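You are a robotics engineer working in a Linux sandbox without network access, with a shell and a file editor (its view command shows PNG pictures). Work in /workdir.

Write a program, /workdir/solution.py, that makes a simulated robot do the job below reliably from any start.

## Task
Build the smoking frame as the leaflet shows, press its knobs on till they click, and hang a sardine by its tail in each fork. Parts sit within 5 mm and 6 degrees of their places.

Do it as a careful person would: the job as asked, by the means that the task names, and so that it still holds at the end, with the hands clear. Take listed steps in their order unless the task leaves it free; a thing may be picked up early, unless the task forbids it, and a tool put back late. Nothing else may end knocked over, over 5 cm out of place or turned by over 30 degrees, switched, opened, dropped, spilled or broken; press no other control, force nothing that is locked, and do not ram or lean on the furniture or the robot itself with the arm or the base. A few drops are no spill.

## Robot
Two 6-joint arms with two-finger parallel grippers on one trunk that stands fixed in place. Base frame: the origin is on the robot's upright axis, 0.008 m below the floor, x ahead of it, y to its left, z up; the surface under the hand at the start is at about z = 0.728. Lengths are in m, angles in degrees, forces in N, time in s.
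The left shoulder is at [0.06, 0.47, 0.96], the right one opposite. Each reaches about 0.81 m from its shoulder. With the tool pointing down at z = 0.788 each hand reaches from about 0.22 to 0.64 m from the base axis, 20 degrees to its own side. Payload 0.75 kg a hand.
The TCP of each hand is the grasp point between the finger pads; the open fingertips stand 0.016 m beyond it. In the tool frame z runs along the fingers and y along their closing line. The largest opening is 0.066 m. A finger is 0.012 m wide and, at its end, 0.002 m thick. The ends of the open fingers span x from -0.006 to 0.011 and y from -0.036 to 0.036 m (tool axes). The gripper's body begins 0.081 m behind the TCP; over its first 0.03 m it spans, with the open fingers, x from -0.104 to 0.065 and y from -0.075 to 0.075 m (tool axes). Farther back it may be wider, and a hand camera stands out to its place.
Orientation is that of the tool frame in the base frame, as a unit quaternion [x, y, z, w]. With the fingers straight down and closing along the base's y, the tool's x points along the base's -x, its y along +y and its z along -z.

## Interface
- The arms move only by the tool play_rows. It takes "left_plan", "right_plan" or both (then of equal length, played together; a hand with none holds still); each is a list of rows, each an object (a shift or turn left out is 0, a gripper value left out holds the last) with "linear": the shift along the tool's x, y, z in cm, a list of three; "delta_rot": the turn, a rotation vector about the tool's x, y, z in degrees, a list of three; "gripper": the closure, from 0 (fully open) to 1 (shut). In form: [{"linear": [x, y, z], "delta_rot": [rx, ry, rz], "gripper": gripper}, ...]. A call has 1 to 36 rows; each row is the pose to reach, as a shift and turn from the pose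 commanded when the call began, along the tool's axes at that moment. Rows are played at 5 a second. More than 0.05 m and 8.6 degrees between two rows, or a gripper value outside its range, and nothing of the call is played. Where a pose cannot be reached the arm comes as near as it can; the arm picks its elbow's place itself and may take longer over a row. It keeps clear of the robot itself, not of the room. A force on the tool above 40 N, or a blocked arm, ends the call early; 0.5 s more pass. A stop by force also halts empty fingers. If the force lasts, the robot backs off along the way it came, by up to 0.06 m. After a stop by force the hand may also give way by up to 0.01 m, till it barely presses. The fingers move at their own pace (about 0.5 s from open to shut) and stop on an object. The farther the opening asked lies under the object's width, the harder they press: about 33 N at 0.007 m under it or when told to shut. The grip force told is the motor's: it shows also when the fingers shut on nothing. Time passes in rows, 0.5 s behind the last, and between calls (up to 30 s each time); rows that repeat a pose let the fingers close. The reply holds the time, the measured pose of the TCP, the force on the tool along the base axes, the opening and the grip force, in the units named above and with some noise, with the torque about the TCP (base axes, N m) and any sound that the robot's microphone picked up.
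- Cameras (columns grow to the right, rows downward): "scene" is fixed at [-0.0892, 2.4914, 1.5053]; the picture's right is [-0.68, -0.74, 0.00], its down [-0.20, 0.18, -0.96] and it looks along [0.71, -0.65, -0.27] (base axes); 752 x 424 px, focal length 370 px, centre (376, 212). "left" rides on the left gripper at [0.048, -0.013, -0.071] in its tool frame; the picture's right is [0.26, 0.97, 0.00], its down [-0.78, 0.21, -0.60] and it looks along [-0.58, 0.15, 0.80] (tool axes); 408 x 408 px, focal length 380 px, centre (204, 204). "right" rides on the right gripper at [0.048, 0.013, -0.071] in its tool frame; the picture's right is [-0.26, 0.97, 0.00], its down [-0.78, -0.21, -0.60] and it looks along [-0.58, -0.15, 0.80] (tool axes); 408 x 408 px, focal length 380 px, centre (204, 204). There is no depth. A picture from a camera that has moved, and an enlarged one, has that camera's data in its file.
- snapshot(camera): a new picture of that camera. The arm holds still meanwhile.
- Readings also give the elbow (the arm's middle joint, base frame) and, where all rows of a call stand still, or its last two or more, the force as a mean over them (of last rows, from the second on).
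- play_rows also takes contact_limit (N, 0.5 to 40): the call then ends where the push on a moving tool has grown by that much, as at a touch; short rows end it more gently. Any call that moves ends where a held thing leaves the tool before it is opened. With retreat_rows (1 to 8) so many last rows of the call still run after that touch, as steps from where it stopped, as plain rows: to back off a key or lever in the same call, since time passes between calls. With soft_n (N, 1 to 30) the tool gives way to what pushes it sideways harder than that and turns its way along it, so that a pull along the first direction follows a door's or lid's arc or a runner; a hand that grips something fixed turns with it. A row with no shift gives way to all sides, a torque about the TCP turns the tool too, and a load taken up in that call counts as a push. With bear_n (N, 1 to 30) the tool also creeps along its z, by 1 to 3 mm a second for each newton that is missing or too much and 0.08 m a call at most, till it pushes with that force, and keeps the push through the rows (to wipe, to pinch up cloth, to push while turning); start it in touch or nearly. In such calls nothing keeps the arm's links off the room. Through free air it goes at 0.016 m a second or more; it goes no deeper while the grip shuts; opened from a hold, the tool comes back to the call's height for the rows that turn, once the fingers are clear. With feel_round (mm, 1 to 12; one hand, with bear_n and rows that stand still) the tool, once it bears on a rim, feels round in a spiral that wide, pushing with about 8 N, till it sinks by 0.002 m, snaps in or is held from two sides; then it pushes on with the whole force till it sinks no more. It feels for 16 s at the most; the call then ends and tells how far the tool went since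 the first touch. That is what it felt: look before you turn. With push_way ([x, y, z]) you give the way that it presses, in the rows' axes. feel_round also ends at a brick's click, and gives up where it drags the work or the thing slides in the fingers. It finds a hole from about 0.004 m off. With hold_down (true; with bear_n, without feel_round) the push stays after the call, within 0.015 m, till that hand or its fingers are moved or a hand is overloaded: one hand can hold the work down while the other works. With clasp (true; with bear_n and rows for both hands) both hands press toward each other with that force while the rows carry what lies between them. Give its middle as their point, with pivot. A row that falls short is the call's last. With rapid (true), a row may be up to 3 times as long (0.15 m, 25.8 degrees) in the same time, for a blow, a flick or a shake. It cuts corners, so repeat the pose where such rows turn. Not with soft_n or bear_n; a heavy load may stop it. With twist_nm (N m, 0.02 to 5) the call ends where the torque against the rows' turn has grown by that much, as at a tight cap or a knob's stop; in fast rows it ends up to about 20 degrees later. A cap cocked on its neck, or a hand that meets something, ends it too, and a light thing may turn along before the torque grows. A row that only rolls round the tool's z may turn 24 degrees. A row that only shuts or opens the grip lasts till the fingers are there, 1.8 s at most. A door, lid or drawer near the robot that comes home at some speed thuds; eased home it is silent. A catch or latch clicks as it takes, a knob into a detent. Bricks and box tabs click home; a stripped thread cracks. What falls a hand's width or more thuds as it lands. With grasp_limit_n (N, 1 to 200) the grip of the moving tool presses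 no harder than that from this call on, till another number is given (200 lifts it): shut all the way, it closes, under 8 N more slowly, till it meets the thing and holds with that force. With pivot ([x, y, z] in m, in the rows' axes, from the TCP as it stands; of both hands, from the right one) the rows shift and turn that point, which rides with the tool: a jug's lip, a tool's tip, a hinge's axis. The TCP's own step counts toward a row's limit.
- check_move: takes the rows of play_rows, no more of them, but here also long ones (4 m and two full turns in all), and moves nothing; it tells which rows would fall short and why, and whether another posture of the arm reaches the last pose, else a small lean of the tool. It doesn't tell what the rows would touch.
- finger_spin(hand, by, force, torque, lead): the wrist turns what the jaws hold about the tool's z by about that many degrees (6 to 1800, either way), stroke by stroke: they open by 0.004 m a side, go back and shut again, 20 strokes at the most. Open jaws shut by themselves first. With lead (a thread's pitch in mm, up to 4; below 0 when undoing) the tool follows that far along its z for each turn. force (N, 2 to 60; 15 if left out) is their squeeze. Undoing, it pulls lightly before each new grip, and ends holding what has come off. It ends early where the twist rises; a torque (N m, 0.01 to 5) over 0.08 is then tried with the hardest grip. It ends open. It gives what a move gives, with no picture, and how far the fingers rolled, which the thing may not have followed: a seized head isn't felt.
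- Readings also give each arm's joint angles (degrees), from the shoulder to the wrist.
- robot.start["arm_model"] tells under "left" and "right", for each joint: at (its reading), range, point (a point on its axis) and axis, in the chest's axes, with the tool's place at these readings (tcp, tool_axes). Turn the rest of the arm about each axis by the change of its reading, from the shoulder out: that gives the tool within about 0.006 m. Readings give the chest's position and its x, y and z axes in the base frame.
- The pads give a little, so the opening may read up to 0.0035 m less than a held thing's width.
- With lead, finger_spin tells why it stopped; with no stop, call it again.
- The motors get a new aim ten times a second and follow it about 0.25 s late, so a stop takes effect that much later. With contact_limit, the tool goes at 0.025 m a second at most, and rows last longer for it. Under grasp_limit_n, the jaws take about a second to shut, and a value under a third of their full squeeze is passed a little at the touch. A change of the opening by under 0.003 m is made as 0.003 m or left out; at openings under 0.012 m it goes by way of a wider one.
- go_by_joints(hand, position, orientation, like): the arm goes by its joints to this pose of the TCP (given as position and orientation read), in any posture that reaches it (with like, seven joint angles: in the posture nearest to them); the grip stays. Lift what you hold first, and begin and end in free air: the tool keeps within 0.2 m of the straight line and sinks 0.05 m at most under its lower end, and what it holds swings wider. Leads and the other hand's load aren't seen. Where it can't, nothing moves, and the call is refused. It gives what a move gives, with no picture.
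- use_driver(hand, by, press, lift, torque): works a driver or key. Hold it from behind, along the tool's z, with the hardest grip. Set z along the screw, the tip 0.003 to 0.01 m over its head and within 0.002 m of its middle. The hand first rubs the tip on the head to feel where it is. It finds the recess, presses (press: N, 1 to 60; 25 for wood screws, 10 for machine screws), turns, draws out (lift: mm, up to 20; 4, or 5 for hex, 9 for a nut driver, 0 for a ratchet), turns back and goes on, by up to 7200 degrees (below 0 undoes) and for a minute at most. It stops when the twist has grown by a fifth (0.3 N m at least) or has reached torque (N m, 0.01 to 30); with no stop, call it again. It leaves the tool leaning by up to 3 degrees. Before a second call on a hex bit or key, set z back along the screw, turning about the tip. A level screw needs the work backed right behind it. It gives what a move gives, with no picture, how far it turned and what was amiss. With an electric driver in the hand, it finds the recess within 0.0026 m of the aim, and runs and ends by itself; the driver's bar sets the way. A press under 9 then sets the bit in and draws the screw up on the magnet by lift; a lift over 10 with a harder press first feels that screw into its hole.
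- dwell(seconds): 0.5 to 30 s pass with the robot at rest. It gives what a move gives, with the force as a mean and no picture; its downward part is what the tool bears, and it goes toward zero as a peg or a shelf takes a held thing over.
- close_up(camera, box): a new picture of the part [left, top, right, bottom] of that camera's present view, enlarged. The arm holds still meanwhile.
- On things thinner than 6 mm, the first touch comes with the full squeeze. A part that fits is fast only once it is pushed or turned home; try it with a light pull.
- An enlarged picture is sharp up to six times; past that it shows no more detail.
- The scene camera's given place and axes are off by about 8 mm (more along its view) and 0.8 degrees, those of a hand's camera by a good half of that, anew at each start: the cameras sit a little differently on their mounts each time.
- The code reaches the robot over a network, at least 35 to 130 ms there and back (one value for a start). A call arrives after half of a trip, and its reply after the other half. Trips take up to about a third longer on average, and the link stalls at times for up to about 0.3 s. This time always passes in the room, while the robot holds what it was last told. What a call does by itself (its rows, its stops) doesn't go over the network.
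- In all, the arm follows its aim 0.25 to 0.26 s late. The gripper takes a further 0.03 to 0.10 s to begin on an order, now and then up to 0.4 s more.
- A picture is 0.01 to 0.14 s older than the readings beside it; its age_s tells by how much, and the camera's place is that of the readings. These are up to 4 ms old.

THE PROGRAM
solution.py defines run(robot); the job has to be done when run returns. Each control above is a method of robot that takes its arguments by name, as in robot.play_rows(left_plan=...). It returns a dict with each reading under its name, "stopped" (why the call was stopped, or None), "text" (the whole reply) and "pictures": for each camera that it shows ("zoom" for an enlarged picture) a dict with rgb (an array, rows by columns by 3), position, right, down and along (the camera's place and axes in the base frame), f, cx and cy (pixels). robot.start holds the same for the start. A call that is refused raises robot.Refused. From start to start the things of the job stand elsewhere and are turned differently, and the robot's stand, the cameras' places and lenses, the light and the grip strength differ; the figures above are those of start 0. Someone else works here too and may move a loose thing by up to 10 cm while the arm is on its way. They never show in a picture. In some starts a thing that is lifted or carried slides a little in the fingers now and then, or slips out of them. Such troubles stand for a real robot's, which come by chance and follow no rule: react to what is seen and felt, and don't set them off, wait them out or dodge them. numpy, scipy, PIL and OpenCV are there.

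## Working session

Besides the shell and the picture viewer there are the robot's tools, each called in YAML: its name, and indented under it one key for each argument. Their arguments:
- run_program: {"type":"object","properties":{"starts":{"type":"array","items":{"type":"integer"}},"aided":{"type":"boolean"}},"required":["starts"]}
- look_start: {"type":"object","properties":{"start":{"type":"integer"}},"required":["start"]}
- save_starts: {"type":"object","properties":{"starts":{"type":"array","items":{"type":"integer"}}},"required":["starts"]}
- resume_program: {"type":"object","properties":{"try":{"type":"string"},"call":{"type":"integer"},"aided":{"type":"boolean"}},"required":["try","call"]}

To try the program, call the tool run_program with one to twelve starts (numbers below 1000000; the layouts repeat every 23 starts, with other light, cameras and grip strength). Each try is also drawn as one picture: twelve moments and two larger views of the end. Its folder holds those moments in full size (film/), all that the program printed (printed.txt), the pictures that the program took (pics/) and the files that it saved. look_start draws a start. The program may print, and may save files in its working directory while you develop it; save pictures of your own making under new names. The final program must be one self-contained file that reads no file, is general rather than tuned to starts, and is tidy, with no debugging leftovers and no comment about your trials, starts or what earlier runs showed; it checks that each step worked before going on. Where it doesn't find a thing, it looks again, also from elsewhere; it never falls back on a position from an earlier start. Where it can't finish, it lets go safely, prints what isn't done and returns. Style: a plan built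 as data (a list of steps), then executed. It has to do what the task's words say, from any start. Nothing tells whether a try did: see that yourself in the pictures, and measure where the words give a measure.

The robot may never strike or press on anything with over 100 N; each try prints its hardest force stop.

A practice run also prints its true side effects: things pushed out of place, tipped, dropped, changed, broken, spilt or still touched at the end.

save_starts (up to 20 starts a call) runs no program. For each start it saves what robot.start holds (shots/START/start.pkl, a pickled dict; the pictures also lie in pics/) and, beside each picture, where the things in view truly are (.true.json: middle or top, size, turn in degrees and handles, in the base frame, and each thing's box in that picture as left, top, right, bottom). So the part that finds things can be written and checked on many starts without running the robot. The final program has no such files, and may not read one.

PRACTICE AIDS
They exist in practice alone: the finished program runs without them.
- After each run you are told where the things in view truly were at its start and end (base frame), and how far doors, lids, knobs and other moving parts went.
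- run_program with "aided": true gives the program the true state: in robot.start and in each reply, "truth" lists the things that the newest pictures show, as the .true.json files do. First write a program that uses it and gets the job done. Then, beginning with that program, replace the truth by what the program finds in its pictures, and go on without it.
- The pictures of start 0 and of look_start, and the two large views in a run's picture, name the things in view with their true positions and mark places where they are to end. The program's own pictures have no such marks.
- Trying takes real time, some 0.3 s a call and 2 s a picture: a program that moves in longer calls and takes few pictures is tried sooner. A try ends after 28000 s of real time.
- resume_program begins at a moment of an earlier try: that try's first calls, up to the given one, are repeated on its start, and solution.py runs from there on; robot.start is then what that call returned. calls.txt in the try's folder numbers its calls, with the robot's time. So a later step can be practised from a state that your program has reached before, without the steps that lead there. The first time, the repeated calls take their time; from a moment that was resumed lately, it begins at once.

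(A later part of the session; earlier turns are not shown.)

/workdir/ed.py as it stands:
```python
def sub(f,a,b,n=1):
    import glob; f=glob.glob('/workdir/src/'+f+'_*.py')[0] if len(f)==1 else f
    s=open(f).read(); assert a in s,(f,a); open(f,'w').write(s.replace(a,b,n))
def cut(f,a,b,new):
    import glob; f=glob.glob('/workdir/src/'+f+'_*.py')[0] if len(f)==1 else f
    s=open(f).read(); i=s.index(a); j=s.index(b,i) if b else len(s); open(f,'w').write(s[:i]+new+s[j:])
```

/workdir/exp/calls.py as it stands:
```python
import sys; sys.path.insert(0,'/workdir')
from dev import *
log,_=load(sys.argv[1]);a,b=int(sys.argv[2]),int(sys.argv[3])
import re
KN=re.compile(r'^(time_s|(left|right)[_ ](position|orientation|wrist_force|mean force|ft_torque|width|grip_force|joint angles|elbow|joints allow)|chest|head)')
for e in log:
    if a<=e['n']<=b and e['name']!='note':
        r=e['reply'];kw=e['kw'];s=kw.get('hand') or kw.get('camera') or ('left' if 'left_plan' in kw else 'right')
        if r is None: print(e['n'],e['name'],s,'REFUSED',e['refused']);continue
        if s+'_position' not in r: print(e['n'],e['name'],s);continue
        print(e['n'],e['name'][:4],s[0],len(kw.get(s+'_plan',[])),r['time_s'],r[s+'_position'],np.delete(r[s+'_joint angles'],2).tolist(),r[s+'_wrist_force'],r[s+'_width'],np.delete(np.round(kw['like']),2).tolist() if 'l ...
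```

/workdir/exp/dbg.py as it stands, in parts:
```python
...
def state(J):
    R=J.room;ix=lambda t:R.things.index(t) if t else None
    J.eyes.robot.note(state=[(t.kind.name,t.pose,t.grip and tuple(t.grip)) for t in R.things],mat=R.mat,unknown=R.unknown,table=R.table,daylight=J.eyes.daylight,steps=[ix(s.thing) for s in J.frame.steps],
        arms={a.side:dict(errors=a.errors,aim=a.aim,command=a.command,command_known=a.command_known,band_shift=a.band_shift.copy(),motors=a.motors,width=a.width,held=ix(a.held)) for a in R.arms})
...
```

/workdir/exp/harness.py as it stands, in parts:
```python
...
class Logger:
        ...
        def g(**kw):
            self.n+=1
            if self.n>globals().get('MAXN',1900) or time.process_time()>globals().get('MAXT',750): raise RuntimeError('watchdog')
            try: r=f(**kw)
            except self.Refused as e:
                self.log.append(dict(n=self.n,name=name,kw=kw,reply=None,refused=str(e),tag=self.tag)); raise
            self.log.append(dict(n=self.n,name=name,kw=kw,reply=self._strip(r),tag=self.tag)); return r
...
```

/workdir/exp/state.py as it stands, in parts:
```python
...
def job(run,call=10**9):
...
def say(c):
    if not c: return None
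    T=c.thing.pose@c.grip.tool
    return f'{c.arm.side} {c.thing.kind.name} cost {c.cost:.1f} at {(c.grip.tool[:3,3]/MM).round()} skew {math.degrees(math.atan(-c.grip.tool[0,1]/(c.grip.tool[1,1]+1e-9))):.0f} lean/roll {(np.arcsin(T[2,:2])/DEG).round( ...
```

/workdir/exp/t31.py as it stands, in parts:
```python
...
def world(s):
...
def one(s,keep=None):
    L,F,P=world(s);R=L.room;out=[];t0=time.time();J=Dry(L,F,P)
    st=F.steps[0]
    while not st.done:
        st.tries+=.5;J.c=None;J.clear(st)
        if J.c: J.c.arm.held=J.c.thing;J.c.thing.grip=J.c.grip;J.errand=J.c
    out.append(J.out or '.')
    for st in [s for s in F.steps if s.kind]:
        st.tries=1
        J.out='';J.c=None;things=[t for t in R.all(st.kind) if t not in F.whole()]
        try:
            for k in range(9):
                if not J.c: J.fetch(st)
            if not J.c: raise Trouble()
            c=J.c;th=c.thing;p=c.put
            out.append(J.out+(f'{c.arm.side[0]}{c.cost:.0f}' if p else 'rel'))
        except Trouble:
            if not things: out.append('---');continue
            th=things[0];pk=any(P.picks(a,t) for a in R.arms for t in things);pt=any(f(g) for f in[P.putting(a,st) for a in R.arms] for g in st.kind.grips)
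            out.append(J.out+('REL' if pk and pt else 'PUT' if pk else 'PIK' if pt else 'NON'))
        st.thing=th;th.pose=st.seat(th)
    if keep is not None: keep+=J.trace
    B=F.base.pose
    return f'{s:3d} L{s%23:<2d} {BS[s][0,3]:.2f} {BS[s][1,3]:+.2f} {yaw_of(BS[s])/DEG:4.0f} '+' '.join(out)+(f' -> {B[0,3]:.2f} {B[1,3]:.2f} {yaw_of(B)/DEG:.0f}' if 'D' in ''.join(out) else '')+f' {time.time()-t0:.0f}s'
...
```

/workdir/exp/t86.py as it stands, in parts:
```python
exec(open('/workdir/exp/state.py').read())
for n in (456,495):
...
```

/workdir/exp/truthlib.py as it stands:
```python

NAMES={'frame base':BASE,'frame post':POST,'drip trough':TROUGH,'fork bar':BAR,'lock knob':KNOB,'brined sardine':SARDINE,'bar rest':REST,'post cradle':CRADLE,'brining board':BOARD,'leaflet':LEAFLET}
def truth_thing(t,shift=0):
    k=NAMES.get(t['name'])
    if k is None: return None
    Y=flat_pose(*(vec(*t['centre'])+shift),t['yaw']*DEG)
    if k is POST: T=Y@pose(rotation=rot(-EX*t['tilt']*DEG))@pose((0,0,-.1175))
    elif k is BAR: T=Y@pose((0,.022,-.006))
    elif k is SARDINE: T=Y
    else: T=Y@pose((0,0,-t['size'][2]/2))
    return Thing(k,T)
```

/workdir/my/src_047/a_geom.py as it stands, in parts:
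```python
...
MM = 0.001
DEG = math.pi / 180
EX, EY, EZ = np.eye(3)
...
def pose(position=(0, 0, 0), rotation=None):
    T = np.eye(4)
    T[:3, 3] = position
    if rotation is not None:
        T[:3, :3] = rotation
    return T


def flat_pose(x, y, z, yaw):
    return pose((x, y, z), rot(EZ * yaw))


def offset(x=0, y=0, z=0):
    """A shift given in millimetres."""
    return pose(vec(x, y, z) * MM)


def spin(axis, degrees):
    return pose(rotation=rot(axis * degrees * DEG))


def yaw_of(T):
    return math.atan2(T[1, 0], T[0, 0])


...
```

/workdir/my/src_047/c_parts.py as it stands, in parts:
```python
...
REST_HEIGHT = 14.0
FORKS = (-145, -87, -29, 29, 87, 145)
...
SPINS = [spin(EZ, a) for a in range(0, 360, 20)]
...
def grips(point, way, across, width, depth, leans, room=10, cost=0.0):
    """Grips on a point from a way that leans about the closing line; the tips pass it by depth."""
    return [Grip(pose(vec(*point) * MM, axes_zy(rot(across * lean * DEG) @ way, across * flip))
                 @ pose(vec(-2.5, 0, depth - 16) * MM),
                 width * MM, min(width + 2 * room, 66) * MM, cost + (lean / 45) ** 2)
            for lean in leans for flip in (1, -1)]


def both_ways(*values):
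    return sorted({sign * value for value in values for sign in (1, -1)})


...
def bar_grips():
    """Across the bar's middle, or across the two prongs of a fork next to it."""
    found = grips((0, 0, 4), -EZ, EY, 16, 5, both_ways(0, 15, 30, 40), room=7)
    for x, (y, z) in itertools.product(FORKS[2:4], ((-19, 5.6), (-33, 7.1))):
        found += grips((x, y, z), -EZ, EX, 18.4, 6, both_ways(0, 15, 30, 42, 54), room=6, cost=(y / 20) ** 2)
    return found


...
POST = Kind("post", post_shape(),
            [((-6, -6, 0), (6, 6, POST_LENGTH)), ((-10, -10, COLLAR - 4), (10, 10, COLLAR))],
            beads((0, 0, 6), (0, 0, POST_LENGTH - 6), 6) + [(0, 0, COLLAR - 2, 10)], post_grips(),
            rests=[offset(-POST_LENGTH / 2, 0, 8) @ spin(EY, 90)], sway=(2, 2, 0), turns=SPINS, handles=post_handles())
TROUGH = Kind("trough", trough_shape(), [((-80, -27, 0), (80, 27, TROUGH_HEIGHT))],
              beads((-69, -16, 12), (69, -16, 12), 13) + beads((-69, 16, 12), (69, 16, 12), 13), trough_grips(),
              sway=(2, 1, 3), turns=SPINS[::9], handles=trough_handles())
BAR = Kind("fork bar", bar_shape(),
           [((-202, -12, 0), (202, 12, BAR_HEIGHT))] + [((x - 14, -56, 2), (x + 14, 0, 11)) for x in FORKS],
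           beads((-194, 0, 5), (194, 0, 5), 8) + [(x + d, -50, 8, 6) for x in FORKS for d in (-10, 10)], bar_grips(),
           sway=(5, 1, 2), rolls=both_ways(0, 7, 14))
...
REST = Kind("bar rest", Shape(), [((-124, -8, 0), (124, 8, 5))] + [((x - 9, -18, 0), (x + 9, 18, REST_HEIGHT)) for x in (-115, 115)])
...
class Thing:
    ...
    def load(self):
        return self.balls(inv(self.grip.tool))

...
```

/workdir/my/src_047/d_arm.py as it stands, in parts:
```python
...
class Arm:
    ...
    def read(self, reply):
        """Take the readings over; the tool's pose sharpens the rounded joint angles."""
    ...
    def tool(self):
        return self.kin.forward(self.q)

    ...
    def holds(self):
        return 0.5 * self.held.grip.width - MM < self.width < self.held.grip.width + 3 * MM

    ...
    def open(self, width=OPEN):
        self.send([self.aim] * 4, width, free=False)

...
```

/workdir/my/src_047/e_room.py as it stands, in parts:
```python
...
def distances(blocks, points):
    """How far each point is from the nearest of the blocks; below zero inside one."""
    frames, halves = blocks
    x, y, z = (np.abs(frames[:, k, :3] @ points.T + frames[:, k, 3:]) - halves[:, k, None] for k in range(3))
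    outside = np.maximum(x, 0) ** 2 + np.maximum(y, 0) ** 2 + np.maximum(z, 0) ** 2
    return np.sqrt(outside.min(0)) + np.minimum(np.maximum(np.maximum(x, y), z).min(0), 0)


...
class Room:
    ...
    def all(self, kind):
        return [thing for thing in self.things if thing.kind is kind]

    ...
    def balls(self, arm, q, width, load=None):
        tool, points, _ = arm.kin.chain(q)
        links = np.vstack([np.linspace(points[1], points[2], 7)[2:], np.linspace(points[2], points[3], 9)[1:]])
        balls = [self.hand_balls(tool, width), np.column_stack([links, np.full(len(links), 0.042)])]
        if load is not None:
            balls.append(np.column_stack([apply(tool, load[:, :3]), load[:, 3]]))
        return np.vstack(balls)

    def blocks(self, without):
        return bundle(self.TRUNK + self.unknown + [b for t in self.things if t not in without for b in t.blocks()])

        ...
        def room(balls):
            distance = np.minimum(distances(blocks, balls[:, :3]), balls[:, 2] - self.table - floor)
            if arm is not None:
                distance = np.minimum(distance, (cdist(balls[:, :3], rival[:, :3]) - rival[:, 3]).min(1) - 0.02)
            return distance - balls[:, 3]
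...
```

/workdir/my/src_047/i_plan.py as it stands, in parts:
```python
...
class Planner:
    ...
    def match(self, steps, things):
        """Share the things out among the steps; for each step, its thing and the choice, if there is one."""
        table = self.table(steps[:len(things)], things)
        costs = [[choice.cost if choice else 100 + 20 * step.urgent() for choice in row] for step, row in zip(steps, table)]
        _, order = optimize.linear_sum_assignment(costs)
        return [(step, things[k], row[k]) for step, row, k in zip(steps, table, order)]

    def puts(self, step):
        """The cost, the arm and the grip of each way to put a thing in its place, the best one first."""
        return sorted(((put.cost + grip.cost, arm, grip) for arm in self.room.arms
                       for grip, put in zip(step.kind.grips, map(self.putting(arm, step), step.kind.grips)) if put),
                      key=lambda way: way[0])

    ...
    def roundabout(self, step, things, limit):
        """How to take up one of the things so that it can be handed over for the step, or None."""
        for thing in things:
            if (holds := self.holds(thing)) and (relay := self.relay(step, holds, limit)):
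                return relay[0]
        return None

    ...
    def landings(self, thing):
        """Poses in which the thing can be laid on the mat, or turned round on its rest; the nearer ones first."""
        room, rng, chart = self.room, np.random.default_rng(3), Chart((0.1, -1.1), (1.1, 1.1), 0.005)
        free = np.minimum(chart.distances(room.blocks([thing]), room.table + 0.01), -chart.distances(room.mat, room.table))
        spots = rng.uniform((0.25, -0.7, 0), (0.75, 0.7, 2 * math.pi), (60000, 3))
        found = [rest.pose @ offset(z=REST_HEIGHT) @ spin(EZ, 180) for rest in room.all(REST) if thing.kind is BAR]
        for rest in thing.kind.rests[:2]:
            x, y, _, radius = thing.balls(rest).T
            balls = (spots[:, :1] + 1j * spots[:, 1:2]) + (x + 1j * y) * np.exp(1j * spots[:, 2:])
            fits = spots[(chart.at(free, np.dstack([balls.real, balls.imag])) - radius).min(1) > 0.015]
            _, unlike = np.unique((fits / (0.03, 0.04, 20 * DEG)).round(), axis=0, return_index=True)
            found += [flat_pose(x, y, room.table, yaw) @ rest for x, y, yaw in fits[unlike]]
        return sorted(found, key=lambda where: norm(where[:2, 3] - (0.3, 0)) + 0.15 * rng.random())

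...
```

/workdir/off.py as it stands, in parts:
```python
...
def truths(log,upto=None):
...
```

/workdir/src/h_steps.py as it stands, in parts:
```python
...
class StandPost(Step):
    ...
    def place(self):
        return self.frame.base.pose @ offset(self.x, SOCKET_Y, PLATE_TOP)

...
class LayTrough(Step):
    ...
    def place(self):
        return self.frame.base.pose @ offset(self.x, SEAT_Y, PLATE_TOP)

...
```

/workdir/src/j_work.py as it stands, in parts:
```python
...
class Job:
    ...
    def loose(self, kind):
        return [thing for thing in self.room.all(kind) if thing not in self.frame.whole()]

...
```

```bash
cd /workdir && python exp/calls.py 051_start2003 58 96 2>&1 | cut -c1-230 | tail -40; cat > /tmp/t.py <<'E'
exec(open('/workdir/exp/state.py').read())
J=job('051_start2003',109);P=J.planner;R=J.room
t=J.loose(BAR)[0];print(t.pose.round(4), t.rolls)
print(R.all(REST)[0].pose.round(3))
step=[s for s in J.frame.steps if s.kind is BAR and not s.thing][0]
print(step.x,[ (round(c,1),a.side,(g.tool[:3,3]/MM).round(), (np.arcsin(g.tool[2,:2])/DEG).round()) for c,a,g in P.puts(step)][:10])
for h in P.holds(t): print(say(h))
E
python /tmp/t.py 2>&1 | tail -40; sed -n '/^def bar_/,/^$/p' src/c_parts.py; sed -n '/^def grips/,/^$/p' src/c_parts.py; grep -n -A4 "^BAR = \|^REST = " src/c_parts.py
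```

```text
58 play l 24 820.5 [0.2696, 0.5318, 1.21] [-15.5, -35.2, 94.8, -1.1, 95.6, 4.4] [2.7, -0.7, 2.5] 0.0659  
59 play r 18 824.6 [0.3926, -0.0065, 0.8144] [55.1, 51.9, 54.5, -2.3, 70.8, -36.8] [-4.7, -7.1, 0.8] 0.0659  
60 snapshot right
61 play r 10 827.6 [0.3936, -0.0049, 0.7727] [55.1, 56.1, 54.5, -2.4, 66.7, -37.0] [-4.4, -6.7, 1.4] 0.03  
62 play r 3 828.8 [0.3948, -0.0042, 0.7729] [55.1, 56.1, 54.5, -2.5, 66.4, -37.0] [1.5, 2.1, 1.0] 0.03  
63 play r 3 830.0 [0.3938, -0.0061, 0.771] [55.1, 56.1, 54.8, -2.5, 66.5, -36.7] [1.2, 2.7, -0.7] 0.03  
64 play r 8 832.1 [0.3957, -0.0056, 0.7557] [54.9, 57.8, 54.7, -2.3, 64.6, -37.1] [-5.1, -6.4, 1.4] 0.03  
65 play r 3 833.3 [0.3946, -0.0073, 0.7515] [54.9, 57.8, 55.5, -2.3, 64.0, -37.1] [0.4, 0.3, 0.4] 0.03  
66 play r 3 834.5 [0.3966, -0.0054, 0.7548] [54.9, 57.8, 54.9, -2.4, 64.2, -37.1] [-4.7, -6.3, 0.5] 0.03  
67 play r 6 836.5 [0.3965, -0.0053, 0.7548] [54.8, 57.8, 54.9, -2.4, 64.1, -37.1] [-1.6, -2.9, 0.7] 0.0176  
68 play r 15 839.2 [0.3936, -0.0067, 0.8078] [54.9, 53.0, 53.7, -2.1, 71.0, -37.0] [-1.4, -4.9, -0.6] 0.0  ['stopped in row 9 (right hand): the held thing left the tool; the commanded pose is now the measured one']
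69 play r 4 840.8 [0.3947, -0.0061, 0.8076] [54.9, 53.0, 53.7, -2.2, 70.8, -37.0] [0.0, 0.0, 0.0] 0.03  
70 play r 12 843.8 [0.3949, -0.0049, 0.8813] [54.9, 47.0, 50.7, -2.1, 77.8, -37.2] [0.7, -1.2, -3.1] 0.03  
71 play r 25 849.4 [0.2706, -0.5333, 1.2068] [-20.4, -36.4, 96.7, 4.1, 93.3, -7.6] [1.8, 0.2, 2.3] 0.0659  
72 go_b r 0 850.3 [0.2724, -0.5289, 1.2062] [-15.8, -35.6, 96.0, 0.4, 94.3, -3.8] [-3.5, -0.1, -3.8] 0.0659 [-15.0, -36.0, 95.0, -0.0, 94.0, -3.0] 
73 play l 19 854.8 [0.4073, 0.1058, 1.056] [38.6, 21.9, 63.3, 20.0, 85.1, 110.7] [-5.5, 4.5, -2.6] 0.0659  
74 snapshot left
75 play l 8 857.1 [0.4219, 0.0398, 0.9772] [43.7, 37.6, 51.7, 18.0, 82.5, 119.9] [-5.2, 5.4, -1.6] 0.0659  
76 snapshot left
77 play l 10 860.0 [0.5091, 0.1136, 1.0645] [32.1, 27.9, 54.6, 19.3, 73.7, 142.8] [7.6, -5.7, 2.5] 0.0659  
78 snapshot left
79 play l 21 864.9 [0.269, 0.5284, 1.21] [-14.5, -35.7, 95.2, -1.2, 95.2, 5.4] [2.3, -1.6, 2.9] 0.0659  
80 play r 19 869.4 [0.3346, -0.1956, 1.0596] [47.5, 16.2, 70.0, -5.3, 109.0, -35.1] [-3.9, -4.6, -3.3] 0.0659  
81 snapshot right
82 play r 16 873.3 [0.3149, -0.1345, 0.9767] [71.0, 18.7, 91.2, -41.6, 85.1, -74.7] [0.5, -0.8, 1.4] 0.0659  
83 snapshot right
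84 play r 20 878.0 [0.3166, -0.3066, 1.0148] [30.4, -10.1, 110.0, 3.3, 79.5, -24.2] [4.3, 3.2, 1.7] 0.0659  
85 snapshot right
86 play r 16 889.6 [0.396, -0.0046, 0.8143] [54.9, 52.9, 52.6, -2.1, 71.8, -38.5] [-1.3, -1.8, 0.0] 0.0659  
87 snapshot right
88 play r 10 892.6 [0.3948, -0.0069, 0.7719] [54.7, 56.2, 54.5, -1.9, 67.0, -38.1] [1.0, 2.0, 1.2] 0.03  
89 play r 3 893.8 [0.3946, -0.0082, 0.7722] [54.7, 56.2, 54.5, -2.1, 67.3, -38.0] [0.9, 1.2, -1.7] 0.03  
90 play r 3 895.0 [0.3962, -0.0075, 0.7722] [54.7, 56.2, 54.5, -2.3, 66.8, -38.3] [0.0, -0.2, -1.7] 0.03  
91 play r 8 897.1 [0.3986, -0.0052, 0.755] [54.6, 58.5, 53.3, -2.0, 65.5, -38.7] [-2.7, -4.1, 0.8] 0.03  
92 play r 3 898.3 [0.3971, -0.0073, 0.7537] [54.6, 58.5, 53.5, -2.0, 65.9, -38.0] [0.6, -0.1, 1.3] 0.03  
93 play r 6 900.3 [0.3969, -0.0077, 0.7537] [54.6, 58.5, 53.5, -2.0, 66.0, -38.0] [-0.6, -0.1, 1.1] 0.0176  
94 play r 15 903.5 [0.3938, -0.008, 0.8268] [54.8, 51.3, 53.2, -1.9, 73.3, -38.5] [-2.1, -1.2, 0.2] 0.0  ['stopped in row 11 (right hand): the held thing left the tool; the commanded pose is now the measured one']
95 play r 4 905.1 [0.395, -0.007, 0.8267] [54.8, 51.3, 53.1, -2.0, 72.9, -38.5] [2.9, 3.5, 0.3] 0.03  
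96 play r 12 908.1 [0.3947, -0.0052, 0.8991] [54.9, 46.4, 48.4, -1.9, 80.7, -38.6] [-0.4, -0.2, -2.5] 0.03  
[[ 0.053 -0.993  0.107  0.428]
 [ 0.999  0.053 -0.007 -0.016]
 [ 0.002  0.107  0.994  0.724]
 [ 0.     0.     0.     1.   ]] [-14, -7, 0, 7, 14]
[[-0.021  1.     0.     0.397]
 [-1.    -0.021  0.    -0.014]
 [ 0.     0.     1.     0.723]
 [ 0.     0.     0.     1.   ]]
0 [(np.float64(2.2), 'right', array([-5.,  0., 14.]), array([-40.,   0.])), (np.float64(2.2), 'right', array([-9.,  0., 11.]), array([40.,  0.])), (np.float64(2.3), 'right', array([-29., -14.,  15.]), array([-42.,   0.])), (np.float64(2.5), 'right', array([-29., -10.,  11.]), array([42.,  0.])), (np.float64(2.8), 'right', array([-29., -12.,  14.]), array([-54.,   0.])), (np.float64(2.9), 'right', array([-29.,  -9.,   9.]), array([54.,  0.])), (np.float64(3.5), 'right', array([29., -9.,  9.]), array([54.,  0.])), (np.float64(3.6), 'right', array([ 29., -12.,  14.]), array([-54.,   0.])), (np.float64(3.8), 'left', array([29., -9.,  9.]), array([54.,  0.])), (np.float64(4.0), 'left', array([ 29., -12.,  14.]), array([-54.,   0.]))]
def bar_shape():
    """Origin under the middle of the line through the eyes; the forks point to -y."""
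    s = Shape()
    s.box((-181, -8, 0), (181, 8, BAR_HEIGHT))
    for y, z in itertools.product((-8, 8), (0, BAR_HEIGHT)):
        s.path([(-181, y, z), (181, y, z)])
    for x in (-SOCKET_X, SOCKET_X):
        s.turned([(4.4, 0), (12, 0), (12, BAR_HEIGHT), (4.4, BAR_HEIGHT)], range(4), at=(x, 0))
    for x, side in itertools.product(FORKS, (1, -1)):
        s.cone((x + side * 7.4, -8, 4.5), (x + side * 7.4, -44, 8.3), 1.8, 1.8)
        s.cone((x + side * 7.4, -44, 8.3), (x + side * 12.8, -55, 9.6), 1.8, 1.8)
    return s

def bar_grips():
    """Across the bar's middle, or across the two prongs of a fork next to it."""
    found = grips((0, 0, 4), -EZ, EY, 16, 5, both_ways(0, 15, 30, 40), room=7)
    for x, (y, z) in itertools.product(FORKS[2:4], ((-19, 5.6), (-33, 7.1))):
        found += grips((x, y, z), -EZ, EX, 18.4, 6, both_ways(0, 15, 30, 42, 54), room=6, cost=(y / 20) ** 2)
    return found

def grips(point, way, across, width, depth, leans, room=10, cost=0.0):
    """Grips on a point from a way that leans about the closing line; the tips pass it by depth."""
    return [Grip(pose(vec(*point) * MM, axes_zy(rot(across * lean * DEG) @ way, across * flip))
                 @ pose(vec(-2.5, 0, depth - 16) * MM),
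                 width * MM, min(width + 2 * room, 66) * MM, cost + (lean / 45) ** 2)
            for lean in leans for flip in (1, -1)]

247:BAR = Kind("fork bar", bar_shape(),
248-           [((-202, -12, 0), (202, 12, BAR_HEIGHT))] + [((x - 14, -56, 2), (x + 14, 0, 11)) for x in FORKS],
249-           beads((-194, 0, 5), (194, 0, 5), 8) + [(x + d, -50, 8, 6) for x in FORKS for d in (-10, 10)], bar_grips(),
250-           sway=(5, 1, 2), rolls=both_ways(0, 7, 14))
251-KNOB = Kind("knob", knob_shape(), [((-14, -14, 0), (14, 14, KNOB_HEIGHT))],
--
263:REST = Kind("bar rest", Shape(), [((-124, -8, 0), (124, 8, 5))] + [((x - 9, -18, 0), (x + 9, 18, REST_HEIGHT)) for x in (-115, 115)])
264-BOARD = Kind("board", slab_shape(102.5, 97.5, BOARD_HEIGHT), [((-103, -98, 0), (103, 98, BOARD_HEIGHT))],
265-             [(x, y, 5, 5) for x in both_ways(0, 45, 90) for y in both_ways(0, 43, 86)], handles=board_handles())
266-LEAFLET = Kind("leaflet", Shape(), [((-225, 0.35 * z - 106, z), (225, 106 - 0.35 * z, z + 55)) for z in range(0, 270, 55)])
267-
```

View /workdir/my/b.png

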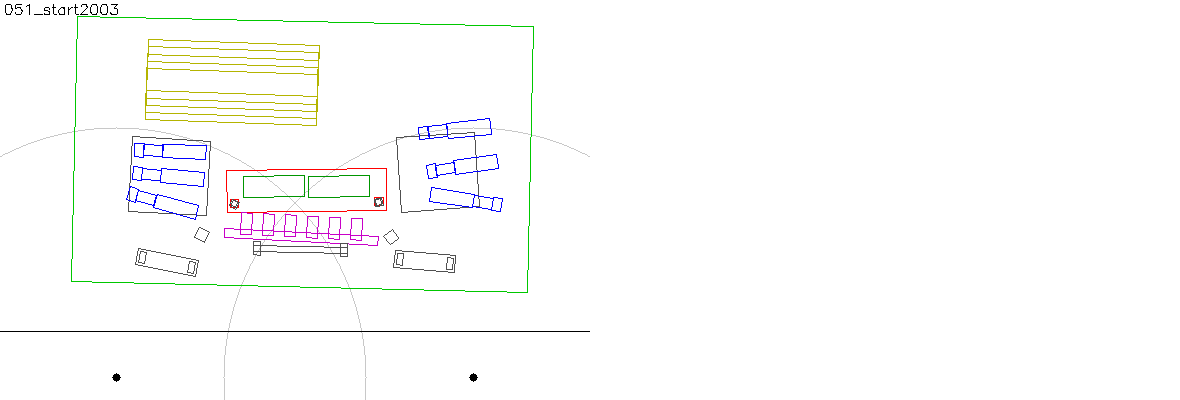

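```bash
cd /workdir && cat exp/t70.py; grep -h -B3 "left the tool\|slipped" runs/0[345]*_start*/out.txt | grep -v "fit\|^--" | cut -c1-110 | tail -5; grep -c "left the tool" runs/0[2345]*_start*/out.txt | grep -v ":0" | tr '\n' ' '; for f in runs/0[2345]*_start*/out.txt; do awk -v f=$f '/shut/{s=$0} /left the tool/{print substr(f,6,14), s, substr($0,1,60)}' $f; done
```

```text
import pickle,sys,glob,numpy as np
for f in sorted(glob.glob('/workdir/runs/0[234]*/out.txt')):
    t=open(f).read()
    if 'left the tool' not in t: continue
    d=f[:-8]
    try: log=pickle.load(open(d+'/log.pkl','rb'))
    except Exception as e: print(d,'nolog');continue
    for e in log:
        r=e.get('reply')
        if r and r.get('stopped') and 'left the tool' in r['stopped']:
            side='left' if 'left hand' in r['stopped'] else 'right'
            st=[l for l in t.split('\n') if ' try ' in l and int(l.split()[-1])<=e['n']]
            print(d[14:],e['n'],r['time_s'],side,r[side+'_position'],st[-1][:22] if st else '', 'GAVE UP' if 'Giving up' in t else '')
the fork bar at +0 mm along the frame: stopped in row 9 (right hand): the held thing left the tool; the comman
    settle 2 0.46
    settle 1 0.82
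    shut 17.6
the fork bar at +0 mm along the frame: stopped in row 11 (right hand): the held thing left the tool; the comma
runs/022_start13/out.txt:1 runs/023_start19/out.txt:1 runs/023_start37/out.txt:1 runs/027_start10/out.txt:1 runs/029_start10/out.txt:2 runs/034_start12/out.txt:1 runs/034_start14/out.txt:1 runs/034_start19/out.txt:1 runs/035_start59/out.txt:1 runs/040_start2003/out.txt:1 runs/044_start26/out.txt:1 runs/044_start57/out.txt:1 runs/048_start107/out.txt:1 runs/048_start3001/out.txt:1 runs/051_start2003/out.txt:2 022_start13/ou     shut 53.0 the trough at -86 mm along the frame: stopped in row 6 (left
023_start19/ou     shut 17.4 the fork bar at +0 mm along the frame: stopped in row 15 (le
023_start37/ou     shut 18.2 the fork bar at +0 mm along the frame: stopped in row 7 (lef
027_start10/ou     shut 53.2 the trough at +86 mm along the frame: stopped in row 10 (rig
029_start10/ou     shut 18.2 the fork bar at +0 mm along the frame: stopped in row 11 (ri
029_start10/ou     shut 18.2 the fork bar at +0 mm along the frame: stopped in row 7 (rig
034_start12/ou     shut 53.0 the trough at -86 mm along the frame: stopped in row 11 (lef
034_start14/ou     shut 18.2 the fork bar at +0 mm along the frame: stopped in row 6 (lef
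034_start19/ou     shut 53.1 the trough at +86 mm along the frame: stopped in row 13 (rig
035_start59/ou     shut 26.2 the knob at -190 mm along the frame: stopped in row 11 (righ
040_start2003/     shut 17.6 the fork bar at +0 mm along the frame: stopped in row 9 (rig
044_start26/ou     shut 11.2 the post at -190 mm along the frame: stopped in row 7 (left 
044_start57/ou     shut 53.2 the trough at +86 mm along the frame: stopped in row 21 (rig
048_start107/o     shut 30.8 the sardine at -145 mm along the frame: stopped in row 6 (le
048_start3001/     shut 18.4 the fork bar at +0 mm along the frame: stopped in row 9 (lef
051_start2003/     shut 17.6 the fork bar at +0 mm along the frame: stopped in row 9 (rig
051_start2003/     shut 17.6 the fork bar at +0 mm along the frame: stopped in row 11 (ri
```

```bash
cd /workdir && sed -n '/^class Kind/,/^BASE/p' src/c_parts.py; sed -n '/^class Thing/,$p' src/c_parts.py; for r in 023_start19 023_start37 029_start10 034_start14 040_start2003 048_start3001; do echo $r; grep -A7 "bar.*left the tool" runs/$r/out.txt | grep "fork bar 0\|fork bar \[\|Giving\|no hand" | cut -c1-120; done; ls exp/ | tr '\n' ' '
```

```text
class Kind:
    """Boxes cover a thing as an obstacle and balls as a load; squeeze is the grip it bears (N).

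    Rests are the poses in which it lies on a flat top, and sway is how far it may be turned out of
    them (degrees). Turns leave it as it was. Handles are grips by which it is drawn over the table.
    Rolls are the angles through which the fingers may turn it about its length as they shut.
    """

    def __init__(self, name, shape, boxes, balls=(), grips=(), squeeze=200,
                 rests=(np.eye(4),), sway=(0.5, 0.5, 3), turns=(np.eye(4),), handles=(), rolls=(0,)):
        self.name, self.shape, self.boxes, self.grips, self.squeeze = name, shape, boxes, grips, squeeze
        self.rests, self.sway, self.turns, self.handles, self.rolls = rests, sway, turns, handles, rolls
        self.balls = np.array(balls, float).reshape(-1, 4) * MM


BASE = Kind("base", base_shape(),
class Thing:
    def __init__(self, kind, where):
        self.kind, self.pose, self.home = kind, where, where
        self.grip, self.members = None, [self]

    def blocks(self):
        return [block(self.pose, low, high) for low, high in self.kind.boxes]

    def balls(self, where=None):
        balls = self.kind.balls
        return np.column_stack([apply(self.pose if where is None else where, balls[:, :3]), balls[:, 3]])

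    def load(self):
        return self.balls(inv(self.grip.tool))

    def around(self, x, y, z, radius):
        """Points that span a ball about one of the thing's points, in millimetres."""
        return self.point(x, y, z) + np.vstack([np.eye(3), -np.eye(3)]) * radius * MM

    def extent(self, margin=15):
        """Points that span the whole thing."""
        corners = np.array(self.kind.boxes, float).reshape(-1, 3)
        return apply(self.pose, np.array(list(itertools.product(*zip(corners.min(0) - margin, corners.max(0) + margin)))) * MM)

    def covers(self, point):
        """Whether a point lies over the thing's first box."""
        low, high = vec(*self.kind.boxes[0])[:, :2] * MM
        local = apply(inv(self.pose), point)[:2]
        return np.all((low < local) & (local < high))

    def point(self, x, y, z):
        return apply(self.pose, vec(x, y, z) * MM)

    @property
    def level(self):
        """Its pose, but for a sardine's tilt."""
        return flat_pose(*self.pose[:3, 3], yaw_of(self.pose)) if self.kind is SARDINE else self.pose

    @property
    def rolls(self):
        """Those of its kind; a sardine that lies a little tilted may be gripped as if it lay flat."""
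        tilt = math.atan(-self.pose[2, 1] / self.pose[2, 2]) / DEG if self.kind is SARDINE else 0
        return (0, tilt) if 3 < abs(tilt) < 22 else self.kind.rolls

    @property
    def middle(self):
        return self.balls()[:, :3].mean(0)
023_start19
    fork bar 0.76 0.11 [0.4042 0.3294 0.7302]
    fork bar 0.76 1.0 [0.4042 0.3294 0.7303]
    fork bar 0.67 0.85 [0.3481 0.3433 0.7301]
    fork bar 0.67 0.85 [0.348  0.3433 0.73  ]
    fork bar 0.57 0.87 [0.4605 0.3158 0.7296]
023_start37
    fork bar 0.81 0.0 [0.4521 0.214  0.7458]
    fork bar 0.81 1.0 [0.452  0.2139 0.7456]
    fork bar 0.57 0.85 [0.406  0.2488 0.7406]
    fork bar 0.56 0.85 [0.406  0.2488 0.7402]
    fork bar 0.45 0.7 [0.3599 0.2837 0.7352]
029_start10
    fork bar 0.83 0.0 [ 0.359  -0.2126  0.7334]
    fork bar 0.83 1.0 [ 0.359  -0.2126  0.7333]
    fork bar 0.68 0.85 [ 0.3589 -0.1547  0.7338]
    fork bar 0.68 0.85 [ 0.3589 -0.1547  0.7337]
    fork bar 0.62 0.85 [ 0.3595 -0.2706  0.7336]
    fork bar 0.79 0.0 [ 0.3574 -0.2126  0.7331]
    fork bar 0.79 1.0 [ 0.3574 -0.2126  0.7331]
    fork bar 0.59 0.85 [ 0.3569 -0.2706  0.7336]
    fork bar 0.58 0.85 [ 0.3569 -0.2707  0.7337]
    fork bar 0.56 0.85 [ 0.3577 -0.1547  0.7334]
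034_start14
    fork bar 0.83 0.0 [0.3345 0.0992 0.7401]
    fork bar 0.83 1.0 [0.3345 0.0992 0.7399]
    fork bar 0.64 0.85 [0.3323 0.0413 0.7404]
    fork bar 0.63 0.85 [0.3323 0.0413 0.7405]
    fork bar 0.52 0.85 [0.3371 0.1571 0.7404]
040_start2003
    fork bar 0.5 0.65 [ 0.5641 -0.0521  0.7347]
    fork bar 0.43 0.67 [ 0.5666 -0.0185  0.7346]
    fork bar 0.38 0.41 [ 0.5951 -0.0533  0.7329]
    fork bar 0.37 0.96 [ 0.5951 -0.0496  0.7267]
048_start3001
    fork bar 0.84 0.0 [0.2614 0.0192 0.7376]
    fork bar 0.83 1.0 [0.2614 0.0192 0.7377]
    fork bar 0.66 0.85 [0.2567 0.0765 0.7379]
    fork bar 0.64 0.85 [ 0.2662 -0.039   0.7381]
    fork bar 0.64 0.85 [ 0.2662 -0.0391  0.7384]
_res.py begin.py calls.py dbg.py e1.py e10.py e11.py e2.py e3.py e4.py e5.py e6.py e7.py e8.py e9.py go.py go26.py grip.py harness.py hung.py lay.py mini.py none.py o.sh pic.py plan.py refit.py res.py res.sh s.sh show.py state.py stock.py surv.py t20.py t21.py t22.py t23.py t24.py t25.py t26.py t27.py t28.py t29.py t30.py t31.py t32.py t33.py t34.py t35.py t36.py t37.py t38.py t39.py t40.py t41.py t42.py t43.py t44.py t45.py t46.py t47.py t48.py t50.py t51.py t52.py t53.py t54.py t55.py t56.py t57.py t58.py t59.py t60.py t61.py t62.py t63.py t64.py t65.py t66.py t67.py t68.py t69.py t70.py t71.py t72.py t73.py t74.py t75.py t76.py t77.py t78.py t79.py t80.py t81.py t82.py t83.py t84.py t85.py t86.py top.py tr.py truthlib.py v13.py 
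```

```bash
cd /workdir && grep -A22 "bar.*left the tool" runs/040_start2003/out.txt | cut -c1-140 | head -40; tail -3 runs/040_start2003/out.txt | cut -c1-200; grep -l "BAR" exp/t[5-8]*.py; head -30 exp/t66.py
```

```text
the fork bar at +0 mm along the frame: stopped in row 9 (right hand): the held thing left the tool; the commanded pose is now the measured o
the fork bar at +0 mm along the frame try 1.5 call 336
  sweep 5 351
  sweep 8 372
    fork bar 0.5 0.65 [ 0.5641 -0.0521  0.7347]
    fork bar 0.43 0.67 [ 0.5666 -0.0185  0.7346]
    fork bar 0.38 0.41 [ 0.5951 -0.0533  0.7329]
    fork bar 0.37 0.96 [ 0.5951 -0.0496  0.7267]
  sweep 21 424
the fork bar at +0 mm along the frame: the fork bar is nowhere to be seen
the fork bar at +0 mm along the frame try 6.666666666666667 call 424
  sweep 5 436
  sweep 8 454
    fork bar 0.61 0.91 [ 0.5975 -0.0454  0.7279]
    fork bar 0.44 0.63 [ 0.5968 -0.0533  0.7318]
    fork bar 0.38 0.72 [ 0.5635 -0.0501  0.7359]
  sweep 21 500
the fork bar at +0 mm along the frame: the fork bar is nowhere to be seen
the fork bar at +0 mm along the frame try 11.833333333333334 call 500
  sweep 5 512
    fork bar 0.51 0.8 [ 0.5625 -0.0038  0.7288]
    fork bar 0.39 1.0 [ 0.5501 -0.0414  0.7289]
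    fork bar 0.37 0.54 [ 0.5615 -0.0533  0.7402]
Not done: the sardine at +29 mm along the frame
Not done: the return of the boards
Not done: the last look at the sardines
exp/t56.py
exp/t67.py
exp/t69.py
exp/t73.py
exec(open('/workdir/exp/refit.py').read().split("if __name__")[0])
cv2.setNumThreads(1)
def one(run):
    o=[]
    for n,r,make in records(run):
        if r['fit']!='knob': continue
        ps,sc=make();F=[]
        for d in (False,True):
            KNOB.shape.dark=d;F.append(Fit(KNOB.shape,ps,r['guess'],r['frame'],r['sigma'],sc))
        W=max(Fit(KNOB.shape,ps,r['guess']@pose(d*.03),r['frame']@pose(d*.03),r['sigma'],sc).score for d in(EX,-EY))
        o.append(f'{len(ps)}:{100*F[0].score:.0f}>{100*F[1].score:.0f}/{100*W:.0f} {gap(F[0].pose,F[1].pose)[0]/MM:.1f}')
    return run+' '+' | '.join(o)
if __name__=='__main__':
    import multiprocessing as mp
    with mp.Pool(2,maxtasksperchild=1) as p:
        for r in p.imap(one,sys.argv[1:]): print(r,flush=True)
```

```bash
cd /workdir && for t in 69 73; do echo "## $t"; cat exp/t$t.py | cut -c1-220; done; python exp/calls.py 040_start2003 333 337 | cut -c1-200; python - <<'E'
from off import *
log,pics=load('040_start2003')
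for t in truths(log):
    if 'bar' in t['name']: print(t)
E
```

```text
## 69
exec(open('/workdir/exp/state.py').read())
import collections
res=collections.defaultdict(list)
for run in sys.argv[1:]:
    log,raw=load(run)
    n0=[e['n'] for e in log if e['name']=='note' and 'state' in e['kw']][0]
    J=job(run,n0);R=J.room;pics=[]
    for p in raw:
        if p['cam']!='scene' and 60<=p['n']<=n0 and not p['zoom']:
            a=R.arms[p['cam']=='right'];a.read(p['read']);pics.append(a.develop(dict(p,rgb=rgb(p))))
    day=np.median(np.concatenate([p.rgb.max(2)[greenness(p.smooth) > 0.99] for p in pics]))
    for t in R.things:
        if t.kind in (KNOB,CRADLE,SARDINE,TROUGH,BAR):
            pts=t.balls()[:,:3];views=sorted(pics,key=lambda p:-sharpness(p,p.camera,pts).mean())[:5]
            W=np.concatenate([sharpness(p,p.camera,pts) for p in views]);C=np.vstack([p.sample(p.project(pts)) for p in views])
            res[t.kind.name].append([np.average(np.clip((f/day-.45)/.2,0,1),weights=W) for f in (C.max(1),C.max(1)+np.ptp(C,axis=1),C.max(1)+np.maximum(C[:,2]-C[:,0],0))]+[np.average(C.max(1)/day,weights=W),np.average((C
for k,v in res.items(): v=np.array(v);print(k,len(v),'min',v.min(0).round(2),'max',v.max(0).round(2))
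## 73
exec(open('/workdir/exp/t31.py').read().split("if __name__")[0])
exec('def top'+open('/workdir/exp/top.py').read().split('def top')[1].split("if __name__")[0])
rows=[]
for s in UNIQ:
    L,F,P=world(s);R=L.room
    for t in R.things:
        if t.kind in (SARDINE,TROUGH,KNOB,POST,BAR):
            d=min(norm((t.middle-a.kin.shoulder)[:2]) for a in R.arms)
            a=min(R.arms,key=lambda a:norm((t.middle-a.kin.shoulder)[:2]))
            if d>0.71: rows.append((round(d,3),s,s%23,t.kind.name,round(abs(unit((t.middle-a.kin.shoulder)*(1,1,0))@t.pose[:3,1]),2)))
for r in sorted(rows,reverse=True): print(*r)
print(len(UNIQ),len(BS))
ims=[]
for s in (26,57,80,59):
    L,F,P=world(s);ims.append(top(L.room.things,str(s),460,380))
cv2.imwrite('my/b.png',np.vstack([np.hstack(ims[i:i+2]) for i in range(0,len(ims),2)]))
333 play r 6 762.3 [0.3972, -0.0053, 0.7558] [54.6, 58.1, 53.9, -1.8, 65.2, -37.5] [-1.9, -3.1, 3.2] 0.0176  
334 play r 15 765.9 [0.3934, -0.0071, 0.8326] [54.7, 51.7, 51.2, -1.5, 75.5, -37.6] [1.3, 0.3, -4.3] 0.0176  
335 play r 36 774.2 [0.2765, -0.1728, 1.0359] [54.1, 1.1, 93.4, -0.4, 84.6, 76.2] [-0.5, -0.3, -5.5] 0.0176  
336 play r 28 777.0 [0.2782, -0.174, 1.0404] [53.6, 0.8, 92.8, 0.1, 85.1, 118.4] [0.1, -0.2, -0.5] 0.0  ['heard: thud, thud', 'stopped in row 9 (right hand): the held thing left the tool; the commande
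337 play r 4 778.6 [0.278, -0.1743, 1.0404] [53.6, 0.8, 92.8, 0.1, 85.1, 118.4] [0.0, -0.2, 0.1] 0.03  
{'name': 'fork bar', 'centre': [0.377, -0.011, 0.741], 'size': [0.404, 0.069, 0.011], 'yaw': -91.0, 'tilt': 0, 'foot_top_z': [0.735, 0.747]}
{'name': 'fork bar', 'centre': [0.373, -0.013, 0.818], 'size': [0.404, 0.069, 0.011], 'yaw': -91.0, 'tilt': 1, 'foot_top_z': [0.81, 0.827]}
{'name': 'fork bar', 'centre': [0.285, -0.154, 1.023], 'size': [0.404, 0.069, 0.011], 'yaw': 154.0, 'tilt': 2, 'foot_top_z': [1.015, 1.03]}
{'name': 'bar rest', 'centre': [0.396, -0.012, 0.729], 'size': [0.248, 0.036, 0.014], 'yaw': -91.0, 'tilt': 0, 'foot_top_z': [0.722, 0.736]}
{'name': 'fork bar', 'centre': [0.329, -0.135, 0.007], 'size': [0.404, 0.069, 0.011], 'yaw': 102.0, 'tilt': 0, 'foot_top_z': [0.002, 0.013]}
```

```bash
cd /workdir && sed -n 1,30p exp/t31.py | cut -c1-200; cat > exp/t87.py <<'E'
exec(open('/workdir/exp/t31.py').read().split("if __name__")[0])
def one(s):
    L,F,P=world(s);R=L.room;rng=np.random.default_rng(s);o=[]
    for kind in (POST,TROUGH):
        for t,st in zip(R.all(kind),[x for x in F.steps if x.kind is kind]): t.pose=st.place();st.thing=t;st.done=True
    bar=R.all(BAR)[0];st=[x for x in F.steps if x.kind is BAR][0];blocks=R.blocks([bar]);n=0
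    while len(o)<6 and n<20000:
        n+=1
        T=flat_pose(*bar.home[:2,3]+rng.normal(size=2)*.05,R.table+rng.uniform(-.5,1.5)*MM,yaw_of(bar.home)+rng.normal()*.3)@spin(EX,6)
        B=bar.balls(T)
        if (distances(blocks,B[:,:3])-B[:,3]).min()<0 or distances(R.mat,B[:,:3]).max()>0: continue
        bar.pose=T;H=P.holds(bar);c=P.match([st],[bar])[0][2]
        o.append(f'{c.cost:.0f}' if c else 'none' if not H else 'noput' if not P.puts(st) else 'relay' if P.roundabout(st,[bar],math.inf) else 'STUCK')
    return f'{s}: '+' '.join(o)
if __name__=='__main__':
    import multiprocessing as mp
    with mp.Pool(2) as p:
        for r in p.imap(one,[int(a) for a in sys.argv[1:]] or range(23)): print(r,flush=True)
E
time python exp/t87.py 2>&1 | tail -30
```

```text
import os; os.environ['OMP_NUM_THREADS']='1';os.environ['OPENBLAS_NUM_THREADS']='1'
import sys; sys.path.insert(0,'/workdir')
from off import *
exec(open('exp/truthlib.py').read())
LAY,BS=pickle.load(open('my/lay.pkl','rb'));KN={k.name:k for k in NAMES.values()}
log,pics=load('016');NEW=pickle.load(open('my/lay2.pkl','rb'))
def world(s):
    L=Lookout(Fake(log,pics));B=BS[s];R=L.room;R.table=B[2,3];R.unknown=[]
    R.things=[Thing(KN[n],B@T) for n,T in LAY[s%23] if n!='leaflet']
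    b=[t.middle for t in R.all(BOARD)];bar=R.all(BAR)[0];M=flat_pose(*bar.pose[:2,3],R.table,yaw_of(bar.pose)+math.pi/2)
    R.mat=bundle([block(M,(-100,-600,-999),(600,600,999))])
    if s%23 in NEW:
        R.things=[Thing(KN[n],B@T) for n,T in NEW[s%23][0]];M,h=NEW[s%23][1];R.mat=bundle([(inv(B@M),h)])
    R.unknown=R.unseen(-2000,2000,1100)
    F=Frame();F.base=R.all(BASE)[0]
    return L,F,Planner(R)
class Dry(Job):
    def __init__(J,L,F,P): J.eyes,J.frame,J.planner,J.room=L,F,P,L.room;J.out='';J.c=None;J.trace=[]
    def slide(J,c,parts):
        T=c.thing.pose@c.grip.tool;ch=T@c.pick.way[-1]@inv(T);ch[2,3]=0
        for p in parts: p.pose=ch@p.pose
        J.out+='D' if parts[0].kind is BASE else 'd';J.trace.append([Thing(t.kind,t.pose) for t in J.room.things])
    def take(J,c): J.c=c
    def set_down(J,arm,o):
        arm.held.pose=o.way;J.out+='a' if o is not J.errand.pick else 'X';arm.held=None;J.trace.append([Thing(t.kind,t.pose) for t in J.room.things])
    def rake(J,t):
        c=J.planner.rake(t)
        if c: sh=(c.put.way[2]-c.put.way[1])[:3,3];t.pose=shifted(t.pose,sh-0.02*unit(sh));J.out+='R';J.trace.append([Thing(t.kind,t.pose) for t in J.room.things])
        return bool(c)
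    def draw(J,c):
0: none none none none none none
1: none none none none none none
2: none none none none none none
3: none none none none none none
4: none none none none none none
5: none none none none none none
6: none none none none none none
7: none none none none none none
8: none none none none none none
9: none none none none none none
10: none none none none none none
11: none none none none none none
12: none none none none none none
13: none none none none none none
14: none none none none none none
15: none none none none none none
16: none none none none none none
17: none none none none none none
18: none none none none none none
19: none none none none none none
20: none none none none none none
21: none none none none none none
22: none none none none none none
real	0m25.071s
user	0m48.279s
sys	0m0.083s
```

```bash
cd /workdir && python - <<'E'
from ed import *
cut('c','def bar_grips():','\n\n\ndef ','''def bar_grips():
    """Across the bar's middle, or across the two prongs of a fork next to it; the higher ones serve when it lies on the mat."""
    found = [grip for up in (0, 2.5, 4.5) for grip in grips((0, 0, 4 + up), -EZ, EY, 16, 5, both_ways(0, 15, 30, 40), room=7, cost=up)]
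    for x, (y, z) in itertools.product(FORKS[2:4], ((-19, 5.6), (-33, 7.1))):
        found += grips((x, y, z), -EZ, EX, 18.4, 6, both_ways(0, 15, 30, 42, 54), room=6, cost=(y / 20) ** 2)
        found += grips((x, y, z + 4), -EZ, EX, 18.4, 6, both_ways(6), room=6, cost=(y / 20) ** 2 + 7)
    return found''')
sub('i','''        found = [rest.pose @ offset(z=REST_HEIGHT) @ spin(EZ, 180) for rest in room.all(REST) if thing.kind is BAR]''',
'''        found = [rest.pose @ offset(z=REST_HEIGHT) @ turn for rest in room.all(REST) if thing.kind is BAR for turn in SPINS[::9]]''')
sub('i','can be laid on the mat, or turned round on its rest;','can be laid on the mat or on its rest;')
E
sed -n '/^def bar_grips/,/^def knob/p' src/c_parts.py; time python exp/t87.py 2>&1 | tail -30;python /tmp/t.py 2>&1 | tail -12
```

```text
def bar_grips():
    """Across the bar's middle, or across the two prongs of a fork next to it; the higher ones serve when it lies on the mat."""
    found = [grip for up in (0, 2.5, 4.5) for grip in grips((0, 0, 4 + up), -EZ, EY, 16, 5, both_ways(0, 15, 30, 40), room=7, cost=up)]
    for x, (y, z) in itertools.product(FORKS[2:4], ((-19, 5.6), (-33, 7.1))):
        found += grips((x, y, z), -EZ, EX, 18.4, 6, both_ways(0, 15, 30, 42, 54), room=6, cost=(y / 20) ** 2)
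        found += grips((x, y, z + 4), -EZ, EX, 18.4, 6, both_ways(6), room=6, cost=(y / 20) ** 2 + 7)
    return found


def girth(x):
    return np.interp(x, *zip(*GIRTH))


def sardine_grips():
    return [grip for way in (EZ, -EZ) for x, cost in ((-20, 0), (-35, 0.5), (0, 1))
            for grip in grips((x, 0, 0), way, EY, 2 * girth(x), 5.5,
                              both_ways(0, 10, 20, 30, 42, 52), room=7, cost=cost)]


def base_handles():
    """A socket, or the rim of a seat."""
    return ([grip for x, T in itertools.product(both_ways(SOCKET_X), SPINS[:9])
             for grip in grips((x, SOCKET_Y, 27), -EZ, T[:3, 1], 22, 8, both_ways(0, 20, 35, 50))]
            + [grip for x, y in itertools.product(both_ways(40, 80, 120, 150), both_ways(30.3))
               for grip in grips((x, SEAT_Y + y, 14), -EZ, EY, 1, 3, both_ways(30, 48), cost=2)])


def post_handles():
    """Just above the socket."""
    return [grip for T in SPINS for grip in grips((0, 0, 50), -T[:3, 0], T[:3, 1], 12, 7, (-30, -42), room=8)]


def trough_handles():
    """Across an end, or by an end's wall."""
    return [grip for side in (1, -1) for grip in grips((side * 68, 0, 18), -EZ, EY, 54, 6, both_ways(30, 42, 52))
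            + grips((side * 79.4, 0, 21), -EZ, EX, 1.2, 6, both_ways(20, 32, 42))]


def sardine_handles():
    """By the head, the middle or the tail's root; a hand from askew behind an end turns the fish into line as it shuts."""
    found = []
    for (end, outward, cost), skew, roll in itertools.product(((-72, -1, 1), (-26, 0, 0), (48, 1, 1)), both_ways(0, 25, 42, 52), both_ways(0, 8, 16)):
        x, T = end * (1 - abs(skew) / 200), spin(EZ, skew) @ spin(EX, roll)
        if outward or not skew:
            found += grips((x, 0, -4.5), -T[:3, 2], T[:3, 1], 2 * girth(x), 4, outward * vec(30, 42, 50) if skew else both_ways(0, 15, 30, 42, 50),
                           room=6 + abs(skew) / 2.5, cost=cost + (roll / 12) ** 2 + (skew / 40) ** 4)
    return found


def board_handles():
    """Beside the middle of an edge."""
    return [grip for k, half in enumerate((102.5, 97.5) * 2) for out, along, _ in [spin(EZ, 90 * k)[:3, :3].T]
            for grip in grips(out * (half + 17) + 4.5 * EZ, -EZ, along, 0, 0, both_ways(0, 15, 30), room=25)]


def knob_presses():
0: relay relay relay relay relay relay
1: relay relay relay relay relay relay
2: 6 6 6 5 6 7
3: relay relay relay relay relay relay
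4: 8 11 11 7 11 9
5: relay 13 relay relay relay relay
6: STUCK STUCK STUCK STUCK STUCK STUCK
7: none 6 none 8 none none
8: STUCK STUCK STUCK STUCK STUCK STUCK
9: relay relay relay relay relay relay
10: relay relay relay relay relay relay
11: none none none none none none
12: STUCK STUCK STUCK STUCK STUCK STUCK
13: 14 11 13 relay relay 11
14: relay relay relay relay relay relay
15: STUCK STUCK STUCK STUCK STUCK STUCK
16: STUCK STUCK STUCK STUCK STUCK STUCK
17: 6 6 6 6 6 6
18: none none relay none none 10
19: 6 relay 8 7 7 8
20: STUCK STUCK STUCK STUCK STUCK STUCK
21: relay relay relay relay relay relay
22: STUCK STUCK STUCK STUCK STUCK STUCK
right fork bar cost 9.8 at [-29. -20.  20.] skew -90 lean/roll [0. 0.] q [47. 63. 47.  0. 70. 50.]
right fork bar cost 5.5 at [-0.  0. 20.] skew -0 lean/roll [-15.   6.] q [ 46.  59.  57.  17.  58. -49.]
right fork bar cost 9.1 at [-2.  0. 20.] skew 0 lean/roll [ 0. -6.] q [ 53.  60.  53.  -7.  63. 149.]
right fork bar cost 6.8 at [-3.  0. 19.] skew -0 lean/roll [-30.   6.] q [ 44.  51.  78.  38.  33. -71.]
right fork bar cost 8.6 at [ 2.  0. 18.] skew -0 lean/roll [-0.  6.] q [ 51.  66.  41.  -0.  72. -35.]
right fork bar cost 5.9 at [-5.  0. 18.] skew 0 lean/roll [15. -6.] q [ 46.  58.  59.  18.  57. 131.]
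right fork bar cost 8.0 at [-9.  0. 13.] skew 0 lean/roll [40. -6.] q [42. 51. 85. 66. 30. 79.]
right fork bar cost 7.4 at [-2.  0. 18.] skew 0 lean/roll [ 0. -6.] q [ 51.  64.  44.  -0.  71. 144.]
right fork bar cost 7.4 at [-5.  0. 19.] skew -0 lean/roll [-40.   6.] q [ 42.  50.  85.  65.  30. -99.]
right fork bar cost 7.1 at [-8.  0. 15.] skew 0 lean/roll [30. -6.] q [ 44.  51.  79.  39.  33. 107.]
right fork bar cost 6.2 at [-0.  0. 18.] skew -0 lean/roll [-15.   6.] q [ 48.  55.  64.  12.  49. -46.]
right fork bar cost 5.3 at [-5.  0. 16.] skew 0 lean/roll [15. -6.] q [ 48.  55.  66.  12.  48. 133.]
real	1m30.791s
user	2m49.482s
sys	0m5.612s
```

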